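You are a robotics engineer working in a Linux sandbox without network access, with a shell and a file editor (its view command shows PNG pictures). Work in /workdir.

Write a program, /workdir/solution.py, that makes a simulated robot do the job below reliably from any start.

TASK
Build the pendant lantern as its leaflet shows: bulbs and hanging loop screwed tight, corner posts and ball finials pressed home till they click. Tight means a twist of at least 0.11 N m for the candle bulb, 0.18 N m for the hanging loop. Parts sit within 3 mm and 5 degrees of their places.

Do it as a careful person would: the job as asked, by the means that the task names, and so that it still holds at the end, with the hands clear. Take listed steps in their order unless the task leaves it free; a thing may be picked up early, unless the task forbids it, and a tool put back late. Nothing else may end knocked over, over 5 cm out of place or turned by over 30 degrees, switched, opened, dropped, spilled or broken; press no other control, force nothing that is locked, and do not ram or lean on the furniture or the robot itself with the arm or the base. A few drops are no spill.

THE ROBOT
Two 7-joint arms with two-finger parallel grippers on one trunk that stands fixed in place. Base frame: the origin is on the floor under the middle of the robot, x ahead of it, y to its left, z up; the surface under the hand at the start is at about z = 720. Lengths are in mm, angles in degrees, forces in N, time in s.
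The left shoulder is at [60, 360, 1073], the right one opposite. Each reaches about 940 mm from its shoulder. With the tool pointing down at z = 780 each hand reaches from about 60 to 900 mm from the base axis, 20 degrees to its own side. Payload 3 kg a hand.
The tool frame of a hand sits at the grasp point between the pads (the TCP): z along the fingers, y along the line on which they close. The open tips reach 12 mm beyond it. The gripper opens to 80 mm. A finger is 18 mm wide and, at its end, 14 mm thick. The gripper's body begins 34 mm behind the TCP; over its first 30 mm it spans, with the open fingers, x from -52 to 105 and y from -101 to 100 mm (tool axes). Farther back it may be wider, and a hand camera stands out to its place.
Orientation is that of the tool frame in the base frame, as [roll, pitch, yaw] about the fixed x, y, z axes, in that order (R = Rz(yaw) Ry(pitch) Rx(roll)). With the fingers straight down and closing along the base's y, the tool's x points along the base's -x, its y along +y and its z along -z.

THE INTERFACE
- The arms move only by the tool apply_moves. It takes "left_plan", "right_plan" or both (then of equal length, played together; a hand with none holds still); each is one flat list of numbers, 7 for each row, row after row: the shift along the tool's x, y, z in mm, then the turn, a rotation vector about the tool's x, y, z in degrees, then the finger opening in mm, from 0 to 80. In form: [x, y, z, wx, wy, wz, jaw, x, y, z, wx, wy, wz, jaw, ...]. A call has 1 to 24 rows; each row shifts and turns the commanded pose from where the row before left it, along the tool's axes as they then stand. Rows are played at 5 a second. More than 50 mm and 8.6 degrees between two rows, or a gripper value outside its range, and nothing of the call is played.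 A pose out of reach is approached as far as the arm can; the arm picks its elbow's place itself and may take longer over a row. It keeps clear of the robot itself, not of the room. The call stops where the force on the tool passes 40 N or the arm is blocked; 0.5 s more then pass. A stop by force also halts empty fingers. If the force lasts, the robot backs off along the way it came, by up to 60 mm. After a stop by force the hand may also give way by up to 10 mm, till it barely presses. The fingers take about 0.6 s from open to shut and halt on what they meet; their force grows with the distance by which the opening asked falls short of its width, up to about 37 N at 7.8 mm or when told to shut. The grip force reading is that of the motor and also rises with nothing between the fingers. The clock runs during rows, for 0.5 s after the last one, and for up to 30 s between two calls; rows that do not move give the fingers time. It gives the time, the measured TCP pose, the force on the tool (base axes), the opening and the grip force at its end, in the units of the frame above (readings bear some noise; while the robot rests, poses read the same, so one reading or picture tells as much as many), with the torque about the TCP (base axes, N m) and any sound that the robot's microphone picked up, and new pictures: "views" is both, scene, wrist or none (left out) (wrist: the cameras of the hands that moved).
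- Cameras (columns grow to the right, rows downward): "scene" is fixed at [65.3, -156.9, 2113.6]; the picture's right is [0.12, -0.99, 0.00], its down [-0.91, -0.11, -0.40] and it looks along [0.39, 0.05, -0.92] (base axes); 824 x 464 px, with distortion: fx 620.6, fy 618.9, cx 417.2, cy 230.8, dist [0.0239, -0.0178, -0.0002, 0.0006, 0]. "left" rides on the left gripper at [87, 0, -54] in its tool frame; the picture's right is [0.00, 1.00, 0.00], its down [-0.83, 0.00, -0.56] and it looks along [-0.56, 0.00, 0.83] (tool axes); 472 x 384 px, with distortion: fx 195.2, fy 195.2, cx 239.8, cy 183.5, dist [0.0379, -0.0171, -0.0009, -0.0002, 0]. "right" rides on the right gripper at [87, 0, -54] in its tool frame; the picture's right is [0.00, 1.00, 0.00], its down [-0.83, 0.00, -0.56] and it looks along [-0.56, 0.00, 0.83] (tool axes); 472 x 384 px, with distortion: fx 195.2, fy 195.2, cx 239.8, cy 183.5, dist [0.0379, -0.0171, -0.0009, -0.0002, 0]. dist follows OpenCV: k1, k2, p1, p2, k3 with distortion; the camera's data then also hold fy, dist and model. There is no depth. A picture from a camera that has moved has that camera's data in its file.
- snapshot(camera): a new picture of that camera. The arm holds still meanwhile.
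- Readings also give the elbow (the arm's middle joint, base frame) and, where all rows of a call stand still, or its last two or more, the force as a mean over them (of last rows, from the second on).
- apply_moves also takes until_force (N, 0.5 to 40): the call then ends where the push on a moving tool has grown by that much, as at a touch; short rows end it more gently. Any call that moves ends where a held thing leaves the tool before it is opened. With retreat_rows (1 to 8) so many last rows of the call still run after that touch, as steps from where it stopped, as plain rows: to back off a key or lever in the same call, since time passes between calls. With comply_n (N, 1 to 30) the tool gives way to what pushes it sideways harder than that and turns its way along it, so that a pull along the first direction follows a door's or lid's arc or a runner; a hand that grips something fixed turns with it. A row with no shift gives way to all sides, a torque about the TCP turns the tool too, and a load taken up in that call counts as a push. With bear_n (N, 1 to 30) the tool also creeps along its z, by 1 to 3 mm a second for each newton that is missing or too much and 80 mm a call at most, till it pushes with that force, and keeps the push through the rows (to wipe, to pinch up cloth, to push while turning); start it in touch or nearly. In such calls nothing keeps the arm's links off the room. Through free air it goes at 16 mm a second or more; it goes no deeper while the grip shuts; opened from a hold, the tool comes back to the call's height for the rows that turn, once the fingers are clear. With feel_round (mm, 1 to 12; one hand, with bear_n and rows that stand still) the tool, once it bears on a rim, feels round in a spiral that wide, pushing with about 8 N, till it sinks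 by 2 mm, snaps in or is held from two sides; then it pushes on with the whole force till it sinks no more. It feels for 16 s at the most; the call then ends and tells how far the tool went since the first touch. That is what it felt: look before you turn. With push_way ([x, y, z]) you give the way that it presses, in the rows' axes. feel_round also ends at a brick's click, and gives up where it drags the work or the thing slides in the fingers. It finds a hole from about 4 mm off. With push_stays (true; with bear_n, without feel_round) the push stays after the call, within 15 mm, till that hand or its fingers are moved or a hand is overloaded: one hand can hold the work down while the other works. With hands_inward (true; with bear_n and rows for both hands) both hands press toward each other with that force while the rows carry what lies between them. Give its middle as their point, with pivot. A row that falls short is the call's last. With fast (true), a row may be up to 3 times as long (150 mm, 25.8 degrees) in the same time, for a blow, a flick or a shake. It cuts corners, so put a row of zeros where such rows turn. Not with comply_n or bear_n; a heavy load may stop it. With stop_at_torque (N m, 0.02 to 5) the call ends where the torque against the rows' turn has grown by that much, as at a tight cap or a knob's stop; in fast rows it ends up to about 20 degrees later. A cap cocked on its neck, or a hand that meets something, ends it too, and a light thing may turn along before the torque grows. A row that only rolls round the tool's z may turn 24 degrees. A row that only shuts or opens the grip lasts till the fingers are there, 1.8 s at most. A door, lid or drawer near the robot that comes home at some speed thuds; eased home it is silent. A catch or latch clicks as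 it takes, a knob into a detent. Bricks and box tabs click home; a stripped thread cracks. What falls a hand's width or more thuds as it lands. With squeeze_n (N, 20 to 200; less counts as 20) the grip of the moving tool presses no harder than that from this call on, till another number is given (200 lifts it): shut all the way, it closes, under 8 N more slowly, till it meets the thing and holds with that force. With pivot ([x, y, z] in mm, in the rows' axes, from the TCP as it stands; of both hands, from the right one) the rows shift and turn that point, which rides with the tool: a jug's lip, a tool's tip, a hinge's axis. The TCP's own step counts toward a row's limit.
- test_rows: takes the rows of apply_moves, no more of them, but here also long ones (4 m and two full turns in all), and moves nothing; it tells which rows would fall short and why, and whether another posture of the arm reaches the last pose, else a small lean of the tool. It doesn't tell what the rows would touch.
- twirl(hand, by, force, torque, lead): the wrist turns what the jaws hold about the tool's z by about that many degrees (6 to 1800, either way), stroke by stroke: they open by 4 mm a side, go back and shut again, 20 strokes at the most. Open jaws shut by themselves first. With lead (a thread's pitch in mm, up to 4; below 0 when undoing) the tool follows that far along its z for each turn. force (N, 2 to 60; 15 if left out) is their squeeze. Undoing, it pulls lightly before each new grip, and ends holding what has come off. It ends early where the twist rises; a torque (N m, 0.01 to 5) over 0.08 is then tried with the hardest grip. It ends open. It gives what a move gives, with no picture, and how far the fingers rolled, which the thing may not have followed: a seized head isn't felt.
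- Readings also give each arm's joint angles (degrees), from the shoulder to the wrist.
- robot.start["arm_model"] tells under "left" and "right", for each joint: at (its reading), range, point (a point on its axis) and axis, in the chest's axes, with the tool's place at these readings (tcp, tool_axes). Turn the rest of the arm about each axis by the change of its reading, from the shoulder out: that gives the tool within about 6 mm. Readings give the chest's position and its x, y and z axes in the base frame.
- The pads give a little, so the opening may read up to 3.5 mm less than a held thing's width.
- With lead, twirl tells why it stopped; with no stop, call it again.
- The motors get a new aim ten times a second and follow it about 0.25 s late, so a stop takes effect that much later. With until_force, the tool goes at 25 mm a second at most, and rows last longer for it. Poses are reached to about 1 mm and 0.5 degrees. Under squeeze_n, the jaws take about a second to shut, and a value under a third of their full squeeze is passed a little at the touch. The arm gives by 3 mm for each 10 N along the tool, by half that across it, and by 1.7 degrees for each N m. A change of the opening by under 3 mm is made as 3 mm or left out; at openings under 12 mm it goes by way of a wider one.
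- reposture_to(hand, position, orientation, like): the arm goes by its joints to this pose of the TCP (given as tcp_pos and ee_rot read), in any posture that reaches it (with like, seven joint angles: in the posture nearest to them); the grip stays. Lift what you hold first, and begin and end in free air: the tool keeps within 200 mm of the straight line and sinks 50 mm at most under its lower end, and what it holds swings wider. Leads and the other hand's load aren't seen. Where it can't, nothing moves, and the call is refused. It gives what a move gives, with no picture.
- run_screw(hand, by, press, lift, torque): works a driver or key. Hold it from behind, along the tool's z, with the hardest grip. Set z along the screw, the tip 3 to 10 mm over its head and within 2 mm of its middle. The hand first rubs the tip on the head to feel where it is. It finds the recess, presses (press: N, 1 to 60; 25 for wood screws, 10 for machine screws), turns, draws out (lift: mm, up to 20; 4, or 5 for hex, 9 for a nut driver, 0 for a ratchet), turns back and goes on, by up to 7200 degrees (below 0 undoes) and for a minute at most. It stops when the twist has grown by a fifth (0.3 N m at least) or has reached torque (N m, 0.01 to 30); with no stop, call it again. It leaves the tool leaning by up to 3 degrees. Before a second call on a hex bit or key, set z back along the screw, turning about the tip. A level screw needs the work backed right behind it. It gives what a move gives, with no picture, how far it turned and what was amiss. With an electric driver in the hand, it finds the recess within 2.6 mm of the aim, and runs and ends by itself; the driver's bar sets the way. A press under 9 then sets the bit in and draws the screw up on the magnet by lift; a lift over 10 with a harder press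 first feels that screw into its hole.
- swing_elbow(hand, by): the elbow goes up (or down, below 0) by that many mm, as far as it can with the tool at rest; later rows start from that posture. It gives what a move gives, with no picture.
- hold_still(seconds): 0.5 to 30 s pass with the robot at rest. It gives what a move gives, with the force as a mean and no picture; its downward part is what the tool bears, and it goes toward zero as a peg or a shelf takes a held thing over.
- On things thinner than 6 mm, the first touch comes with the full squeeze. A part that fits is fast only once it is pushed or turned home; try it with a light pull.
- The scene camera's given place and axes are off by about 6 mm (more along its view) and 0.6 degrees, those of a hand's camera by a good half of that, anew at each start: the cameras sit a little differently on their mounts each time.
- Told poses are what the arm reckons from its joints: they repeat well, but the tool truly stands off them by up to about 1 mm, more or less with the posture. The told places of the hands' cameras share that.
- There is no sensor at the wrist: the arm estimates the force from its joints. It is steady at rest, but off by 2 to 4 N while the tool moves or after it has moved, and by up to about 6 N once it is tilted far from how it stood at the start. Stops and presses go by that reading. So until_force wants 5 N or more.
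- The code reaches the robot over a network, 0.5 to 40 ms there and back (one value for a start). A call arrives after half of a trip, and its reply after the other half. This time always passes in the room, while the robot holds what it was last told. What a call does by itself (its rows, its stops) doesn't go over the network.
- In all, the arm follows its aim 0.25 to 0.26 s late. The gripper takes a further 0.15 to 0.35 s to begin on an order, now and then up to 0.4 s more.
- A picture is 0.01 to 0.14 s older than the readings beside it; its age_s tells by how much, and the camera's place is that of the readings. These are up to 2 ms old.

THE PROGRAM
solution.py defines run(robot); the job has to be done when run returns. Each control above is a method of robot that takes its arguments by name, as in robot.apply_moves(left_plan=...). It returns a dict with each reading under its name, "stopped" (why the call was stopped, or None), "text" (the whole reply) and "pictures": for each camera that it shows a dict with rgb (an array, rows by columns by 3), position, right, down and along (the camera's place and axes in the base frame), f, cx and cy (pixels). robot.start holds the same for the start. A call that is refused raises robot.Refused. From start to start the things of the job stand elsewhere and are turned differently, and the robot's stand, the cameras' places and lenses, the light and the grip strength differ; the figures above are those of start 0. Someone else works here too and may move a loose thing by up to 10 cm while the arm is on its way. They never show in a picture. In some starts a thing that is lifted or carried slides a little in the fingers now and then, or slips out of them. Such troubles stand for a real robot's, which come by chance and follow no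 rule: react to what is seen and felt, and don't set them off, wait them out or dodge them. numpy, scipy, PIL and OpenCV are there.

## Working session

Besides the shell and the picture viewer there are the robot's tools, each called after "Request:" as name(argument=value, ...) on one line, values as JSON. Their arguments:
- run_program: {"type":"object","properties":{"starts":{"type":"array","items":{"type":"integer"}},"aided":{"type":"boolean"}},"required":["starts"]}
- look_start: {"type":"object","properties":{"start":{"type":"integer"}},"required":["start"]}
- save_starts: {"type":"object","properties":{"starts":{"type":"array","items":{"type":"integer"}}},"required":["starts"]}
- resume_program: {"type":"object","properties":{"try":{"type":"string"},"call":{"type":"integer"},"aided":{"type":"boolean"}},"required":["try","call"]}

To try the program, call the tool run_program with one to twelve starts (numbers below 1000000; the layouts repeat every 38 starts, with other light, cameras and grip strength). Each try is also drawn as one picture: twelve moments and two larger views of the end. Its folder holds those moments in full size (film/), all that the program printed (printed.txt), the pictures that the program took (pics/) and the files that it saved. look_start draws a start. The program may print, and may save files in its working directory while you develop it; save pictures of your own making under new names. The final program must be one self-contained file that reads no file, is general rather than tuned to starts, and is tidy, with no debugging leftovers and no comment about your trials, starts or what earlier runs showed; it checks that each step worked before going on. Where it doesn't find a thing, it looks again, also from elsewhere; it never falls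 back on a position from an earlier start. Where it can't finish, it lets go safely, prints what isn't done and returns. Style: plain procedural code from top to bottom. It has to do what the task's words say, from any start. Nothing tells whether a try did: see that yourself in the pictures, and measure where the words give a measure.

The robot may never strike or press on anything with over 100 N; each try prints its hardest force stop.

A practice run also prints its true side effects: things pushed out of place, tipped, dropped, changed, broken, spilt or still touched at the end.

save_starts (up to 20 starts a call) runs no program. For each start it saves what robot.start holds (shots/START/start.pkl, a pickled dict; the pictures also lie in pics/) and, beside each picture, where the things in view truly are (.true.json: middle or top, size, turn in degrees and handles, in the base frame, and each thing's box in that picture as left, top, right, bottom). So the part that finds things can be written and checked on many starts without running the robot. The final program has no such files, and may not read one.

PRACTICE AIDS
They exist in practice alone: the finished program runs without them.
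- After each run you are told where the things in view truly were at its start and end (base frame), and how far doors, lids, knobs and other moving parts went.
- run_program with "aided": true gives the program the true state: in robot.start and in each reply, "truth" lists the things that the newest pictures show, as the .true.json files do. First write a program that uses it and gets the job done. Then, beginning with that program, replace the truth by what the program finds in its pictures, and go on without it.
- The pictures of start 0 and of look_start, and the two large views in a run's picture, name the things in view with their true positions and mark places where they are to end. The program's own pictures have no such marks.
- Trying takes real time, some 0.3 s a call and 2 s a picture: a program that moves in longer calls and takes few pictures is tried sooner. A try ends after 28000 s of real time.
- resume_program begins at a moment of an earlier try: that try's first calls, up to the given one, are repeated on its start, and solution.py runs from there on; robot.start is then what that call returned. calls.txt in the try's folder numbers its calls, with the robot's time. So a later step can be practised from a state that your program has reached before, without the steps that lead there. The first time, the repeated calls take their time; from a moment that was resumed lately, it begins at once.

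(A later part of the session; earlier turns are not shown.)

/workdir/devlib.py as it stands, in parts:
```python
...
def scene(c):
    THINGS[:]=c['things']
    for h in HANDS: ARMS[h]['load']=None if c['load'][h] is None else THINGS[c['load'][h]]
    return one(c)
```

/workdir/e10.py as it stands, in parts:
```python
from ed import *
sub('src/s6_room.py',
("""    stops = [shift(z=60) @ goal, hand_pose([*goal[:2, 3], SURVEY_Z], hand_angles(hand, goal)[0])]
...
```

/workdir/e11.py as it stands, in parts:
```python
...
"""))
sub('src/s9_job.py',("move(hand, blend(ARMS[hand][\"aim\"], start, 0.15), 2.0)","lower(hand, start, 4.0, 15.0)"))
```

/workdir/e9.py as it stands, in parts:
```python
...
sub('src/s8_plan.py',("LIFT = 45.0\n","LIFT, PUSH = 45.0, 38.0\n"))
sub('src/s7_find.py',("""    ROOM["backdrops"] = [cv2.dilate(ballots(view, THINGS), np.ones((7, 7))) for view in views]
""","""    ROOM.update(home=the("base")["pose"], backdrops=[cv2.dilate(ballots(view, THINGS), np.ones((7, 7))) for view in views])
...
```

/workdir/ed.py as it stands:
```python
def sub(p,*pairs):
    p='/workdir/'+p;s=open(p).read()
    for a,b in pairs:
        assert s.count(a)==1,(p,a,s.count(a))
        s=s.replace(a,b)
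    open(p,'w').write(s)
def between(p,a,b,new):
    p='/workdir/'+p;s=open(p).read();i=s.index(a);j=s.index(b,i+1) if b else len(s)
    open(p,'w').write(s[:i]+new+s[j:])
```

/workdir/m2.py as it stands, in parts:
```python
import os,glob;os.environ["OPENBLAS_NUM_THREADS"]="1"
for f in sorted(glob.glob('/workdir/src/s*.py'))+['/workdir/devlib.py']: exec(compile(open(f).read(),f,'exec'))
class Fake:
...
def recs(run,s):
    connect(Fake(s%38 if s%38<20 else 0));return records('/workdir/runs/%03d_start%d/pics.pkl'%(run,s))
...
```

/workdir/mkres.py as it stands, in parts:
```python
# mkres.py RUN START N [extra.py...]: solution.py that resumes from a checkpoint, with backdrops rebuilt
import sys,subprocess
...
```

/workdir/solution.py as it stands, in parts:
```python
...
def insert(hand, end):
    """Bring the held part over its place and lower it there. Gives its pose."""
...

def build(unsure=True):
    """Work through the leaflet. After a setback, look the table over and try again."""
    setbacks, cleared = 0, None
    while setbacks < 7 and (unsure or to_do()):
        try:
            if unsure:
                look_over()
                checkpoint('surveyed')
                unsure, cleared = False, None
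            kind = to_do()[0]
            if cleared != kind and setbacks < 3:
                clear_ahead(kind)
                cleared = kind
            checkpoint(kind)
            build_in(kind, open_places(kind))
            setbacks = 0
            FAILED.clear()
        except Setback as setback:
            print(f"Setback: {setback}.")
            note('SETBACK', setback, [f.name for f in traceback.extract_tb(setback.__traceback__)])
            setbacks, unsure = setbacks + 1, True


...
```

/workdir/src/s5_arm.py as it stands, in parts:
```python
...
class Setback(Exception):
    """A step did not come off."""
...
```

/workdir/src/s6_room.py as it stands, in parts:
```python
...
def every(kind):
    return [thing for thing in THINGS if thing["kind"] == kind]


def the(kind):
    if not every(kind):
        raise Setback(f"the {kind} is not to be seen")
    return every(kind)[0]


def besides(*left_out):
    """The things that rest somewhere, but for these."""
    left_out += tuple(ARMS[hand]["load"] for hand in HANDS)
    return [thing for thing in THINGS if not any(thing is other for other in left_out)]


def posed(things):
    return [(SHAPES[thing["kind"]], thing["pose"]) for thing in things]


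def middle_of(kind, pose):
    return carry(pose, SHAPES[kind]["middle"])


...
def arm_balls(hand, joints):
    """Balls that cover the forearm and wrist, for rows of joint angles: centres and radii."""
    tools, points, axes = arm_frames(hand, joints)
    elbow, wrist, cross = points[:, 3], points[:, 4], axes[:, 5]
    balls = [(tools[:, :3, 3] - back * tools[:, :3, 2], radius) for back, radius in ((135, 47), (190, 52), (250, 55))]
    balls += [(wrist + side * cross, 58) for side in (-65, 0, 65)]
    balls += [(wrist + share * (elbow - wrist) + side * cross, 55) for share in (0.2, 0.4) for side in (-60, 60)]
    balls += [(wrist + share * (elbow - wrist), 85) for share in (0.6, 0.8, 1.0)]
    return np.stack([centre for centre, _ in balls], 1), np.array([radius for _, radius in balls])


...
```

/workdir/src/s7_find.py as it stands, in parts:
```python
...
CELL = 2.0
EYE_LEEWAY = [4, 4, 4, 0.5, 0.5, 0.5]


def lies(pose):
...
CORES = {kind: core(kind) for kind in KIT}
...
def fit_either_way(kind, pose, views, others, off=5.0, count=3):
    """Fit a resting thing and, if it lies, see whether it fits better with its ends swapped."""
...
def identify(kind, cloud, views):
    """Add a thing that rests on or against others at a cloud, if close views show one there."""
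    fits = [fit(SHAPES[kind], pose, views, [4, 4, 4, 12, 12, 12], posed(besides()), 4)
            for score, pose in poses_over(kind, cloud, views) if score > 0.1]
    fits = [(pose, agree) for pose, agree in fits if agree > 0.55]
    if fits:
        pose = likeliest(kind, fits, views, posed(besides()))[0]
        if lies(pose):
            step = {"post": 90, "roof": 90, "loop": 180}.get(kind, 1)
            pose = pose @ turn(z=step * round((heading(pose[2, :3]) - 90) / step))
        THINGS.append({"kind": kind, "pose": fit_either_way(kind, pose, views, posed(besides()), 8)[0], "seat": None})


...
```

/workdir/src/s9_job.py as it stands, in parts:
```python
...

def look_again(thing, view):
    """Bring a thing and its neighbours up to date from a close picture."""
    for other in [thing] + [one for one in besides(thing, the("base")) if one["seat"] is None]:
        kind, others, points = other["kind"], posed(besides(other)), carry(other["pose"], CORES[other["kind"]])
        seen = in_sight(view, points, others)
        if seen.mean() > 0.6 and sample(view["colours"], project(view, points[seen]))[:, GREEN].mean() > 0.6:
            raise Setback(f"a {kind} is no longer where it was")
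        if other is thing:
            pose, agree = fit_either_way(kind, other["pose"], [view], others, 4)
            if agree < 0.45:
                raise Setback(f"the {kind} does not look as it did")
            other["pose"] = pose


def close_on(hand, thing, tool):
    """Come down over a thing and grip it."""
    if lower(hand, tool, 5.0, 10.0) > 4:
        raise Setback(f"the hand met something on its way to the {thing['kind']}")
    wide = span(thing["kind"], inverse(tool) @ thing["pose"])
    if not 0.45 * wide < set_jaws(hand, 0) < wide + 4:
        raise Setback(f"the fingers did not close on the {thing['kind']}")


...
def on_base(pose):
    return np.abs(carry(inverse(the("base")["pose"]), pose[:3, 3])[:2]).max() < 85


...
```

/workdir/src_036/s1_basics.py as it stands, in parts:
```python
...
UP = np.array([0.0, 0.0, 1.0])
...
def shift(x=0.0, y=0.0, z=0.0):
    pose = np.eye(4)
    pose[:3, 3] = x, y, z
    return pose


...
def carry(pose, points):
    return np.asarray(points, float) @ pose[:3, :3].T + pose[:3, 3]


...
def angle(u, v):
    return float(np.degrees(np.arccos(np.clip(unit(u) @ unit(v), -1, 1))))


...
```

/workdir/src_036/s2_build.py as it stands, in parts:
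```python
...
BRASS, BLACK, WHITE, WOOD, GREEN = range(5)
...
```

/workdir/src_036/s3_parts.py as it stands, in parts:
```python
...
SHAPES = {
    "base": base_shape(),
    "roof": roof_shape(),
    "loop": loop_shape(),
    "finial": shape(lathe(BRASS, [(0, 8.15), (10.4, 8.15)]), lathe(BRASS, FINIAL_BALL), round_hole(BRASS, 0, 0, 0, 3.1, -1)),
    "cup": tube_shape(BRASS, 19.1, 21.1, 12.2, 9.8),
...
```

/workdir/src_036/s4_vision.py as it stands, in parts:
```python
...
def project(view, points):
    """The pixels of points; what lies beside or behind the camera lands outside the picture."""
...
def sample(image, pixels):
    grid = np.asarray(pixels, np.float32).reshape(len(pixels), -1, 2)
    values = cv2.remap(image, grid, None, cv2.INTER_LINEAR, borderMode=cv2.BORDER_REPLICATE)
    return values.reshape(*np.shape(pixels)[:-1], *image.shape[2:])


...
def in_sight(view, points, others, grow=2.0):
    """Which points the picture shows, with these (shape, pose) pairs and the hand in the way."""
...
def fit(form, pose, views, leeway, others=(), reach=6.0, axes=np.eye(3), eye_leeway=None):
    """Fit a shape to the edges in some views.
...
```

```bash
cd /workdir && cat > t.py <<'E'
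from m2 import *
R=recs(38,54)
for r in R:
    if r['who'][-1]=='take' and 138<r['tag']<335:
        v=scene(r)
        th=min(every('cup'),key=lambda t:np.linalg.norm(t['pose'][:2,3]-(571,-123)))
        tr=min((t for t in r['truth'] if 'cup' in t['name']),key=lambda t:np.linalg.norm(np.array(t['centre'][:2])-(571,-123)))
        others=posed(besides(th))
        p,a=fit_either_way('cup',th['pose'],[v],others,4)
        print(r['tag'],round(a,2),tr['centre'],tr['tilt'])
        for up in (0,4,8):
            for reach in (8,12):
                q,b=fit(SHAPES['cup'],shift(z=up)@th['pose'],[v],[4,4,4,12,12,12],others,reach)
                print('   ',up,reach,round(b,2),middle_of('cup',q)-tr['centre'],round(angle(q[:3,2],UP)))
E
python3 t.py; grep -h "SETBACK" runs/03[2-8]_*/trace.txt | sed "s/ \[.*'\([a-z_]*\)', '\([a-z_]*\)'\]/ \1 \2/" | sort | uniq -c | sort -rn
```

```text
141 0.29 [570.0, -122.0, 733.0] 24
    0 8 0.84 [ 1.39  0.94 -1.16] 25
    0 12 0.84 [ 1.36  0.95 -1.13] 25
    4 8 0.84 [ 1.16  1.19 -0.74] 25
    4 12 0.83 [ 1.14  1.19 -0.72] 25
    8 8 0.84 [ 0.93  1.39 -0.36] 25
    8 12 0.85 [ 0.96  1.38 -0.39] 25
188 0.33 [570.0, -122.0, 733.0] 24
    0 8 0.95 [ 0.23  1.5  -0.83] 26
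    0 12 0.96 [ 0.23  1.5  -0.82] 26
    4 8 0.95 [ 0.42  1.29 -0.51] 26
    4 12 0.95 [ 0.4   1.31 -0.54] 26
    8 8 0.94 [ 0.61  1.09 -0.21] 26
    8 12 0.94 [ 0.64  1.07 -0.17] 26
235 0.26 [570.0, -122.0, 733.0] 24
    0 8 1.0 [-0.28  0.39 -0.26] 26
    0 12 1.0 [-0.27  0.37 -0.24] 26
    4 8 1.0 [-0.13  0.25 -0.03] 26
    4 12 1.0 [-0.13  0.25 -0.03] 26
    8 8 1.0 [0.02 0.12 0.2 ] 26
    8 12 1.0 [0.03 0.11 0.21] 26
280 0.23 [570.0, -122.0, 733.0] 24
    0 8 0.96 [ 1.12  0.   -0.71] 24
    0 12 0.96 [ 1.1   0.01 -0.69] 24
    4 8 0.96 [ 0.91  0.18 -0.35] 24
    4 12 0.96 [ 0.91  0.17 -0.35] 24
    8 8 0.95 [ 0.74  0.33 -0.04] 24
    8 12 0.96 [ 0.74  0.33 -0.04] 24
325 0.46 [570.0, -122.0, 733.0] 24
    0 8 0.99 [0.85 0.95 0.65] 24
    0 12 0.99 [0.84 0.94 0.64] 24
    4 8 1.0 [1.   0.87 0.93] 24
    4 12 1.0 [0.99 0.87 0.9 ] 24
    8 8 1.0 [1.13 0.8  1.17] 24
    8 12 1.0 [1.16 0.79 1.2 ] 24
     16 SETBACK no finial is within reach bring next_carry
     10 SETBACK the finial slipped out of the fingers go_if_clear play
      7 SETBACK there is no clear way for the right hand travel make_way
      7 SETBACK no loop is within reach bring next_carry
      5 SETBACK the post does not look as it did take look_again
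      4 SETBACK the loop slipped out of the fingers move play
      4 SETBACK the cup does not look as it did take look_again
      4 SETBACK a post had to be pushed into the open next_carry push_out
      4 SETBACK a bulb had to be pushed into the open clear_ahead push_out
      3 SETBACK the post slipped out of the fingers go_if_clear play
      3 SETBACK the finial slipped out of the fingers move play
      3 SETBACK stopped in row 6 (right hand): the held thing left the tool; the commanded pose is now the measured one rise move
      3 SETBACK it took a push to get at a bulb clear_ahead push_out
      2 SETBACK the post does not sit right build_in check_seat
      2 SETBACK the loop slipped out of the fingers lower play
      2 SETBACK the fingers did not close on the post take close_on
      2 SETBACK the fingers did not close on the loop take close_on
      2 SETBACK the cup slipped out of the fingers lower play
      2 SETBACK the collar slipped out of the fingers go_if_clear play
      2 SETBACK a loop had to be pushed into the open clear_ahead push_out
      2 SETBACK a cup is no longer where it was take look_again
      1 SETBACK the sleeve slipped out of the fingers go_if_clear play
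      1 SETBACK the sleeve slid in the fingers transfer take
      1 SETBACK the roof slipped out of the fingers go_if_clear play
      1 SETBACK the roof is no longer where it was first_survey calibrate
      1 SETBACK the right hand fell short make_way go_if_clear
      1 SETBACK the post slipped out of the fingers move play
      1 SETBACK the post slid in the fingers transfer take
      1 SETBACK the loop slipped out of the fingers go_if_clear play
      1 SETBACK the hand met something on its way to the loop take close_on
      1 SETBACK the cup slipped out of the fingers move play
      1 SETBACK the cup slipped out of the fingers go_if_clear play
      1 SETBACK the cup slid in the fingers transfer take
      1 SETBACK the collar slipped out of the fingers move play
      1 SETBACK the base is not to be seen first_survey take_stock
      1 SETBACK stopped in row 5 (left hand): the held thing left the tool; the commanded pose is now the measured one rise move
      1 SETBACK stopped in row 3 (right hand): the force on the tool passed its limit at 45 N (the readings are from after the stop); the commanded pose is now the measured one make_way go_if_clear
      1 SETBACK stopped in row 3 (left hand): the held thing left the tool; the commanded pose is now the measured one make_way go_if_clear
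      1 SETBACK stopped in row 13 (right hand): the held thing left the tool; the commanded pose is now the measured one make_way go_if_clear
      1 SETBACK something is in the way of setting the post down transfer set_down
      1 SETBACK apply_moves was refused: row 1 steps farther than a row can; nothing moved command command
      1 SETBACK a roof is no longer where it was take look_again
      1 SETBACK a finial is no longer where it was take look_again
      1 SETBACK a finial had to be pushed into the open next_carry push_out
      1 SETBACK a collar is no longer where it was take look_again
```

```bash
cd /workdir && cp -r src src_038 && cat > t.py <<'E'
from ed import *
between('src/s9_job.py','def look_again(','def close_on(','''def look_again(thing, view):
    """See in a close picture that the loose things are where they were, and bring this one's pose up to date."""
    for other in [thing] + [one for one in besides(thing, the("base")) if one["seat"] is None]:
        points = carry(other["pose"], CORES[other["kind"]])
        seen = in_sight(view, points, posed(besides(other)))
        if seen.mean() > 0.6 and sample(view["colours"], project(view, points[seen]))[:, GREEN].mean() > 0.6:
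            raise Setback(f"a {other['kind']} is no longer where it was")
    kind, others = thing["kind"], posed(besides(thing))
    pose, agree = fit_either_way(kind, thing["pose"], [view], others, 4)
    if agree < 0.5 and not on_base(pose):  # it may lean on a neighbour
        leaning = fit(SHAPES[kind], shift(z=4) @ thing["pose"], [view], ANY_WAY, others, 8)
        pose, agree = leaning if leaning[1] > 0.75 else (pose, agree)
    if agree < 0.45:
        raise Setback(f"the {kind} does not look as it did")
    thing["pose"] = pose


''')
sub('src/s7_find.py',('EYE_LEEWAY = [4, 4, 4, 0.5, 0.5, 0.5]\n','EYE_LEEWAY = [4, 4, 4, 0.5, 0.5, 0.5]\nANY_WAY = [4, 4, 4, 12, 12, 12]  # the leeway of a thing that does not rest flat\n'),
    ('pose, views, [4, 4, 4, 12, 12, 12], posed','pose, views, ANY_WAY, posed'))
sub('src/s6_room.py',('for side in (-65, 0, 65)]','for side in (-75, 0, 75)]'))
E
python3 t.py; sed -n '/^def look_again/,/^def loosened/p' src/s9_job.py; python3 lint.py | grep -v "unused local"
```

```text
def look_again(thing, view):
    """See in a close picture that the loose things are where they were, and bring this one's pose up to date."""
    for other in [thing] + [one for one in besides(thing, the("base")) if one["seat"] is None]:
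        points = carry(other["pose"], CORES[other["kind"]])
        seen = in_sight(view, points, posed(besides(other)))
        if seen.mean() > 0.6 and sample(view["colours"], project(view, points[seen]))[:, GREEN].mean() > 0.6:
            raise Setback(f"a {other['kind']} is no longer where it was")
    kind, others = thing["kind"], posed(besides(thing))
    pose, agree = fit_either_way(kind, thing["pose"], [view], others, 4)
    if agree < 0.5 and not on_base(pose):  # it may lean on a neighbour
        leaning = fit(SHAPES[kind], shift(z=4) @ thing["pose"], [view], ANY_WAY, others, 8)
        pose, agree = leaning if leaning[1] > 0.75 else (pose, agree)
    if agree < 0.45:
        raise Setback(f"the {kind} does not look as it did")
    thing["pose"] = pose


def close_on(hand, thing, tool):
    """Come down over a thing and grip it."""
    if lower(hand, tool, 5.0, 10.0) > 4:
        raise Setback(f"the hand met something on its way to the {thing['kind']}")
    wide = span(thing["kind"], inverse(tool) @ thing["pose"])
    if not 0.45 * wide < set_jaws(hand, 0) < wide + 4:
        raise Setback(f"the fingers did not close on the {thing['kind']}")


def loosened(hand):
undefined restore STATE
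unused {'time', 'core', 'skin'}
```

```bash
cd /workdir && cat src/s2_build.py src/s4_vision.py | sed '/^def fit(/,$d'
```

```text
# ---------------------------------------------------------------- shapes

BRASS, BLACK, WHITE, WOOD, GREEN = range(5)
OUTLINE, HOLE = 0, 1


def piece(colour, corners=None, creases=(), limbs=()):
    """A convex solid, with the creases and round flanks that can show as edges in a picture.

    A crease is (point, tangent, the normals of its two faces, sort); a limb is (point on an
    axis, that axis, radius, slope of the radius).
    """
    solids = []
    if corners is not None:
        hull = ConvexHull(np.asarray(corners, float))
        planes = np.unique(np.round(hull.equations, 4), axis=0)
        solids.append({"corners": hull.points[hull.vertices], "planes": planes, "colour": colour})
    return {"solids": solids,
            "creases": [np.hstack([*crease, colour]) for crease in creases],
            "limbs": [np.hstack([*limb, colour]) for limb in limbs]}


def spread(a, b, gap=3.0):
    """Points about gap apart on the line from a to b, its ends left out."""
    a, b = np.asarray(a, float), np.asarray(b, float)
    count = max(1, round(float(np.linalg.norm(b - a)) / gap))
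    return [a + (b - a) * (i + 0.5) / count for i in range(count)]


def compass(count):
    turns = np.arange(count) * 2 * np.pi / count
    return np.column_stack([np.cos(turns), np.sin(turns), np.zeros(count)])


def box(colour, low, high, gap=4.0):
    ends, axes = np.array([low, high], float), np.eye(3)
    creases = []
    for k, i, j in itertools.product(range(3), (0, 1), (0, 1)):
        u, v = (k + 1) % 3, (k + 2) % 3
        line = ends.copy()
        line[:, u], line[:, v] = ends[i, u], ends[j, v]
        creases += [(point, axes[k], axes[u] * (2 * i - 1), axes[v] * (2 * j - 1), OUTLINE)
                    for point in spread(*line, gap)]
    return piece(colour, list(itertools.product(*ends.T)), creases)


def lathe(colour, profile, x=0.0, y=0.0):
    """A convex round solid from its (height, radius) pairs."""
    profile = np.array(profile, float)
    slopes = np.diff(profile[:, 1]) / np.diff(profile[:, 0])
    corners = [(x, y, z) + r * way for z, r in profile for way in compass(16)]
    limbs = [((x, y, z), UP, r, slope) for a, b, slope in zip(profile, profile[1:], slopes)
             for z, r in spread(a, b, 2.0)]
    creases = [((x, y, z) + r * way, np.cross(UP, way), face * UP, unit(way - slope * UP), OUTLINE)
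               for (z, r), slope, face in ((profile[0], slopes[0], -1), (profile[-1], slopes[-1], 1))
               if r > 2 for way in compass(int(12 + 2 * r))]
    return piece(colour, corners, creases, limbs)


def rod(colour, a, b, radius):
    way = unit(np.subtract(b, a))
    across = compass(8)[:, :2] @ np.linalg.svd(way[None])[2][1:]
    return piece(colour, [end + radius * side for end in (a, b) for side in across],
                 limbs=[(point, way, radius, 0.0) for point in spread(a, b)])


def round_hole(colour, x, y, z, radius, face=1):
    return piece(colour, creases=[((x, y, z) + radius * way, np.cross(UP, way), face * UP, -way, HOLE)
                                  for way in compass(int(10 + 2 * radius))])


def square_hole(colour, x, y, z, half):
    return piece(colour, creases=[
        ((x, y, z) + half * (way + along * np.cross(UP, way)), np.cross(UP, way), UP, -way, HOLE)
        for way in compass(4) for along in (-0.6, -0.2, 0.2, 0.6)])


def shape(*pieces):
    solids = [solid for one in pieces for solid in one["solids"]]
    corners = np.vstack([solid["corners"] for solid in solids])
    middle = (corners.min(0) + corners.max(0)) / 2
    return {"solids": solids, "corners": corners, "middle": middle,
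            "radius": np.linalg.norm(corners - middle, axis=1).max(),
            "planes": np.vstack([solid["planes"] for solid in solids]).astype(np.float32),
            "first_planes": np.cumsum([0] + [len(solid["planes"]) for solid in solids[:-1]]),
            "creases": np.array([c for one in pieces for c in one["creases"]]).reshape(-1, 14),
            "limbs": np.array([c for one in pieces for c in one["limbs"]]).reshape(-1, 9)}


def distance_to(form, pose, points):
    """A lower bound of each point's distance from a shape; below zero inside it."""
    local = carry(inverse(pose), points).astype(np.float32)
    heights = form["planes"][:, :3] @ local.T + form["planes"][:, 3:]
    return np.maximum.reduceat(heights, form["first_planes"], axis=0).min(0)


def hidden_by(form, pose, points, eye, grow):
    """Which points a shape, grown by so much, hides from the eye."""
    sight = points - eye
    to_middle = carry(pose, form["middle"]) - eye
    share = np.clip(sight @ to_middle / (sight * sight).sum(1), 0, 1)
    near = np.linalg.norm(to_middle - share[:, None] * sight, axis=1) < form["radius"] + abs(grow)
    hidden = np.zeros(len(points), bool)
    if near.any():
        back, planes = inverse(pose), form["planes"]
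        start = planes[:, :3] @ carry(back, points[near]).T.astype(np.float32) + planes[:, 3:] - grow
        end = (planes[:, :3] @ carry(back, eye) + planes[:, 3] - grow)[:, None].astype(np.float32)
        cross = start / np.where(start == end, 1e-6, start - end)
        enter = np.maximum.reduceat(np.where(start >= end, cross, 0), form["first_planes"], axis=0)
        leave = np.minimum.reduceat(np.where(start < end, cross, 1), form["first_planes"], axis=0)
        hidden[near] = (np.maximum(enter, 0) < np.minimum(leave, 1)).any(0)
    return hidden


# ---------------------------------------------------------------- pictures

EYES = {}  # each hand camera's pose in its tool frame
TINTS = {}  # the table's hue in each hand camera


def ramp(value, start, end):
    return np.clip((value - start) / (end - start), 0, 1)


def colour_shares(rgb, hand):
    """How much each pixel looks brass, black, white, wooden and table green.

    Hues are taken relative to the table's, which a camera's first picture gives beside the grey gripper.
    """
    smooth = cv2.GaussianBlur(rgb, (0, 0), 0.7)
    logs = np.log(smooth + 6)
    hues, light = logs[..., ::2] - logs[..., 1:2], logs[..., 1]
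    if hand not in TINTS:
        grey = np.median(hues[-12:], axis=(0, 1))
        table = (hues < grey - (0.05, 0.04)).all(2)
        TINTS[hand] = np.median(hues[table], axis=0) if table.mean() > 0.03 else grey - (0.11, 0.14)
    red, blue = cv2.split(hues - TINTS[hand])
    glare = ramp(smooth[..., 1], 215, 240) * ramp(blue, 0.03, -0.03)
    warm = np.maximum(ramp(red - 0.5 * blue, 0.18, 0.34), glare)
    yellow = np.maximum(ramp(-blue - 0.7 * red, -0.04, 0.04), glare)
    green = ramp(red, 0.085, 0.04) * ramp(blue, 0.17, 0.09) * (1 - warm)
    table = green > 0.8
    dark = ramp(light - np.median(light[table] if table.mean() > 0.03 else light), -0.35, -0.65)
    plain = np.clip(1 - warm - green, 0, 1)
    return np.dstack([warm * yellow, plain * dark, plain * (1 - dark), warm * (1 - yellow),
                      green]).astype(np.float32)


def make_view(picture, hand, tool, jaw):
    rgb = picture["rgb"].astype(np.float32)
    if hand not in EYES:
        told = shift(*picture["position"])
        axes = np.column_stack([picture["right"], picture["down"], picture["along"]])
        told[:3, :3] = Rotation.from_matrix(axes).as_matrix()
        EYES[hand] = inverse(tool) @ told
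    red, green, blue = cv2.split(rgb)
    return {"hand": hand, "tool": tool, "jaw": jaw, "colours": colour_shares(rgb, hand),
            "tones": np.dstack([0.3 * red + 0.6 * green + 0.1 * blue, 2.5 * (red - green), blue - green]),
            "focal": np.array([picture["f"], picture.get("fy", picture["f"])]),
            "centre": np.array([picture["cx"], picture["cy"]]),
            "dist": np.array(picture.get("dist", np.zeros(5)), float)}


def camera(view):
    return view["tool"] @ EYES[view["hand"]]


def project(view, points):
    """The pixels of points; what lies beside or behind the camera lands outside the picture."""
    local = carry(inverse(camera(view)), points)
    flat = local[..., :2] / np.maximum(local[..., 2:], 1.0)
    x, y = np.clip(flat[..., 0], -1.5, 1.5), np.clip(flat[..., 1], -1.5, 1.5)
    k1, k2, p1, p2, k3 = view["dist"]
    r2 = np.minimum(x * x + y * y, 2.6)
    flat = flat * (1 + r2 * (k1 + r2 * (k2 + r2 * k3)))[..., None]
    flat[..., 0] += 2 * p1 * x * y + p2 * (r2 + 2 * x * x)
    flat[..., 1] += p1 * (r2 + 2 * y * y) + 2 * p2 * x * y
    return np.clip(flat, -40, 40) * view["focal"] + view["centre"]


def sample(image, pixels):
    grid = np.asarray(pixels, np.float32).reshape(len(pixels), -1, 2)
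    values = cv2.remap(image, grid, None, cv2.INTER_LINEAR, borderMode=cv2.BORDER_REPLICATE)
    return values.reshape(*np.shape(pixels)[:-1], *image.shape[2:])


def in_picture(view, pixels, border=5):
    rows, columns = view["colours"].shape[:2]
    return ((pixels > border) & (pixels < (columns - 1 - border, rows - 1 - border))).all(-1)


def in_sight(view, points, others, grow=2.0):
    """Which points the picture shows, with these (shape, pose) pairs and the hand in the way."""
    seen = in_picture(view, project(view, points))
    for form, pose in others + gripper_at(view["tool"], view["jaw"]):
        if seen.any():
            seen[seen] = ~hidden_by(form, pose, points[seen], camera(view)[:3, 3], grow)
    return seen


def paint(view, shapes, colour=None):
    """The silhouette of these (shape, pose) pairs, or that of their solids of one colour."""
    mask = np.zeros(view["colours"].shape[:2], np.uint8)
    solids = [carry(pose, solid["corners"]) for form, pose in shapes for solid in form["solids"]
              if colour in (None, solid["colour"])]
    if solids:
        corners, cuts = np.vstack(solids), np.cumsum([len(solid) for solid in solids])[:-1]
        pixels, depths = np.round(project(view, corners) * 16).astype(np.int32), carry(inverse(camera(view)), corners)[:, 2]
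        for outline, depth in zip(np.split(pixels, cuts), np.split(depths, cuts)):
            if (depth > 5).sum() > 2:
                cv2.fillConvexPoly(mask, cv2.convexHull(outline[depth > -40]), 1, shift=4)
    return mask


# ---------------------------------------------------------------- fitting shapes to edges

def edge_points(view, form, pose, others):
    """The shape's edges that show against another colour: points, outward normals, sorts, colours."""
    eye = carry(inverse(pose), camera(view)[:3, 3])
    point, tangent, first, second = (form["creases"][:, i:i + 3] for i in (0, 3, 6, 9))
    sort, sight = form["creases"][:, 12], unit(eye - point)
    front, back = (first * sight).sum(1), (second * sight).sum(1)
    normal = unit(np.cross(tangent, sight))
    outward = np.where(sort[:, None] == HOLE, second, first + second)
    normal *= np.sign((normal * outward).sum(1))[:, None]
    shown = np.where(sort == HOLE, front > 0.3, front * back < 0)
    shown &= np.abs((tangent * sight).sum(1)) < 0.96
    rows = [np.column_stack([point, normal, form["creases"][:, 12:]])[shown]]

    centre, axis, radius, slope, colour = np.split(form["limbs"], [3, 6, 7, 8], axis=1)
    height = ((eye - centre) * axis).sum(1, keepdims=True)
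    toward = eye - centre - height * axis
    cosine = (radius + slope * height) / np.maximum(np.linalg.norm(toward, axis=1, keepdims=True), 1e-6)
    sine = np.sqrt(np.maximum(1 - cosine ** 2, 0))
    for side in (-1, 1):
        way = cosine * unit(toward) + side * sine * np.cross(axis, unit(toward))
        rows.append(np.column_stack([centre + radius * way, unit(way - slope * axis),
                                     np.full(len(way), OUTLINE), colour])[sine[:, 0] > 0.25])

    rows = np.vstack(rows)
    points, normals = carry(pose, rows[:, :3]), rows[:, 3:6] @ pose[:3, :3].T
    keep = in_sight(view, points, others) & ~hidden_by(form, pose, points, camera(view)[:3, 3], -0.4)
    if keep.any():
        pixels, ways, _ = across_edges(view, points, normals)
        around = others + gripper_at(view["tool"], view["jaw"])
        for colour in np.unique(rows[keep, 7]):
            own, other = paint(view, [(form, pose)], colour), paint(view, around, colour)
            backed = sample(own | other, pixels + 2.5 * ways) | sample(other, pixels)
            keep &= ~((backed > 0) & (rows[:, 7] == colour) & (rows[:, 6] == OUTLINE))
    return rows[keep]


def across_edges(view, points, normals):
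    """Each edge point's pixel, its outward way in the picture and the pixels per mm that way."""
    pixels = project(view, points)
    along = unit(project(view, points + 0.2 * np.cross(normals, unit(points - camera(view)[:3, 3]))) - pixels)
    ways = along[:, ::-1] * (1, -1)
    gains = ((project(view, points + 0.2 * normals) - pixels) * ways).sum(1) / 0.2
    return pixels, ways * np.sign(gains)[:, None], np.abs(gains)


def find_edges(view, pixels, ways, sorts, colours, reach):
    """How many pixels outward each edge truly lies, and how clear it is (0 to 1)."""
    steps = np.arange(-reach - 3, reach + 3.01, 0.5)
    line = pixels[:, None] + steps[:, None] * ways[:, None]
    beside = 0.7 * ways[:, None, ::-1] * (1, -1)
    tones = (sample(view["tones"], line + beside) + sample(view["tones"], line - beside)) / 2
    shares = sample(view["colours"], line)
    each = np.arange(len(pixels))
    own = shares[each, :, colours.astype(int)]
    own += (colours == BRASS)[:, None] * shares[..., WOOD] * 0.5 + (colours == WOOD)[:, None] * shares[..., BRASS]
    own = np.where((sorts == HOLE)[:, None], np.log(tones[..., 0] + 6), own)
    drop = np.zeros_like(own)
    drop[:, 3:-3] = np.clip(own[:, :-6] - own[:, 6:], 0, 1)
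    change = np.zeros_like(tones)
    change[:, 1:-1] = tones[:, 2:] - tones[:, :-2]
    change[(sorts == HOLE) | (colours == BLACK), :, 1:] *= 0.3
    steep = cv2.GaussianBlur(np.linalg.norm(change, axis=2), (3, 1), 0)
    merit = np.sqrt(steep) * drop * np.exp(-0.5 * (steps / reach) ** 2) * (np.abs(steps) <= reach)
    best = merit.argmax(1).clip(4, len(steps) - 5)
    clear = ramp(drop[each, best], 0.1, 0.4)
    for _ in range(2):
        best += np.stack([steep[each, best + i] for i in (-1, 0, 1)]).argmax(0) - 1
    before, peak, after = (steep[each, best + i] for i in (-1, 0, 1))
    fine = np.clip(0.5 * (after - before) / np.maximum(2 * peak - before - after, 1e-3), -1, 1)
    return steps[best] + 0.5 * fine, clear * ramp(peak, 2, 10)


def nudged(pose, twist, about):
    """The pose shifted by twist[:3] and turned by twist[3:] about a point, in outer axes."""
    return shift(*(about + twist[:3])) @ turn(*twist[3:]) @ shift(*-about) @ pose
```

```bash
cd /workdir && cat > final.py <<'E'
import glob,re
text=''.join(open(f).read() for f in sorted(glob.glob('/workdir/src/s*.py')))
text=''.join(l for l in text.splitlines(True) if not re.match(r"\s*(note|checkpoint)\(",l))
for a,b in (('def build(unsure=True):','def build():'),('setbacks, cleared = 0, None','setbacks, cleared, unsure = 0, None, True')):
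    assert text.count(a)==1; text=text.replace(a,b)
text=re.sub(r'\n{4,}','\n\n\n',text)
open('/workdir/solution.py','w').write(text)
compile(text,'solution.py','exec')
E
python3 final.py && wc solution.py && grep -n "note(\|checkpoint\|traceback\|pickle\|open(\|truth\|STATE" solution.py; awk 'length>130' solution.py | wc -l; awk '{ if (length>m) m=length } END {print m}' solution.py; grep -n "#" solution.py | grep -v -- "-----" | cut -c1-170; cd /tmp && time python3 -c "
import sys; sys.path.insert(0,'/workdir'); import solution"; cd /workdir; grep -oh "'heard': [^}]*" runs/038_*/trace.txt | sed 's/[0-9.]\+/N/g' | cut -c1-80 | sort | uniq -c | sort -rn | head; head -5 runs/038_start52/calls.txt | cut -c1-250; grep twirl runs/038_start52/calls.txt | tail -3 | cut -c1-300; ls runs/038_start52 | grep -v state; ls runs/038_start52/film
```

```text
 2062 12812 99659 solution.py
4
134
258:EYES = {}  # each hand camera's pose in its tool frame
259:TINTS = {}  # the table's hue in each hand camera
479:LINK = {"clicked": False}  # the robot, its latest readings, and whether the part in work has clicked
480:ARMS = {hand: {} for hand in HANDS}  # each arm's model, commanded pose and opening, and what it holds
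586:    low = low + (0, 0, 0, 28, 0, 0, 0)  # the elbow is straight well before its stop
683:THINGS = []  # everything of the kit: kind, pose, and seat (its pose on the base) once it is built in
684:ROOM = {"edges": np.zeros((1, 3)), "clutter": np.zeros((0, 3))}  # the table's edges, and whatever else stands on it
690:SURVEY_Z = TABLE_Z + 320.0  # a hand at this height clears everything on the table
917:# The height of its foot and its tilt, for each part that can lie on its side.
921:ANY_WAY = [4, 4, 4, 12, 12, 12]  # the leeway of a thing that does not rest flat
1110:    for height in np.arange(4, 290, cell):  # a leaflet leans back; the rest is as high as the views allow
1274:# The leaflet's steps. Heights are those of a part's foot over the table: where it meets what takes it,
1275:# how low the hand brings it, and where it ends. It is gripped so far up its axis, standing and lying.
1287:# How the tool may lean from the axis of a standing and of a lying part, and what that costs.
1290:HARD = 25.0  # a cost at which a hand has hardly any room
1331:        endwise = carry(pose, 7 * UP) + 16.5 * UP if kind == "loop" else middle_of(kind, pose)  # the loop by its nut's faces
1364:        bent_back = np.maximum(5 - joints[:, 5], 0).reshape(2, -1).max(0)  # the wrist may swing round on its way there
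1564:    if agree < 0.5 and not on_base(pose):  # it may lean on a neighbour
1663:        if -reading(hand, "force")[2] > weight + 9:  # the part holds fast, and what took it comes up with it
1807:FAILED = []  # the hands and tool poses at which a carry of the present step has ended in a setback
     96 'heard': 'snap'
      2 'heard': 'thud'
1 1.2 s apply_moves
2 2.0 s apply_moves
3 3.3 s apply_moves
4 4.6 s apply_moves
5 7.9 s apply_moves
891 1980.6 s twirl
895 2020.4 s twirl
898 2035.2 s twirl
calls.txt
film
film.png
pics
pics.pkl
printed.txt
solution.py
trace.txt
00_0s.png
01_35s.png
02_97s.png
03_207s.png
04_320s.png
05_473s.png
06_658s.png
07_935s.png
08_1237s.png
09_1544s.png
10_1808s.png
11_2046s.png
real	0m0.829s
user	0m0.814s
sys	0m0.132s
```

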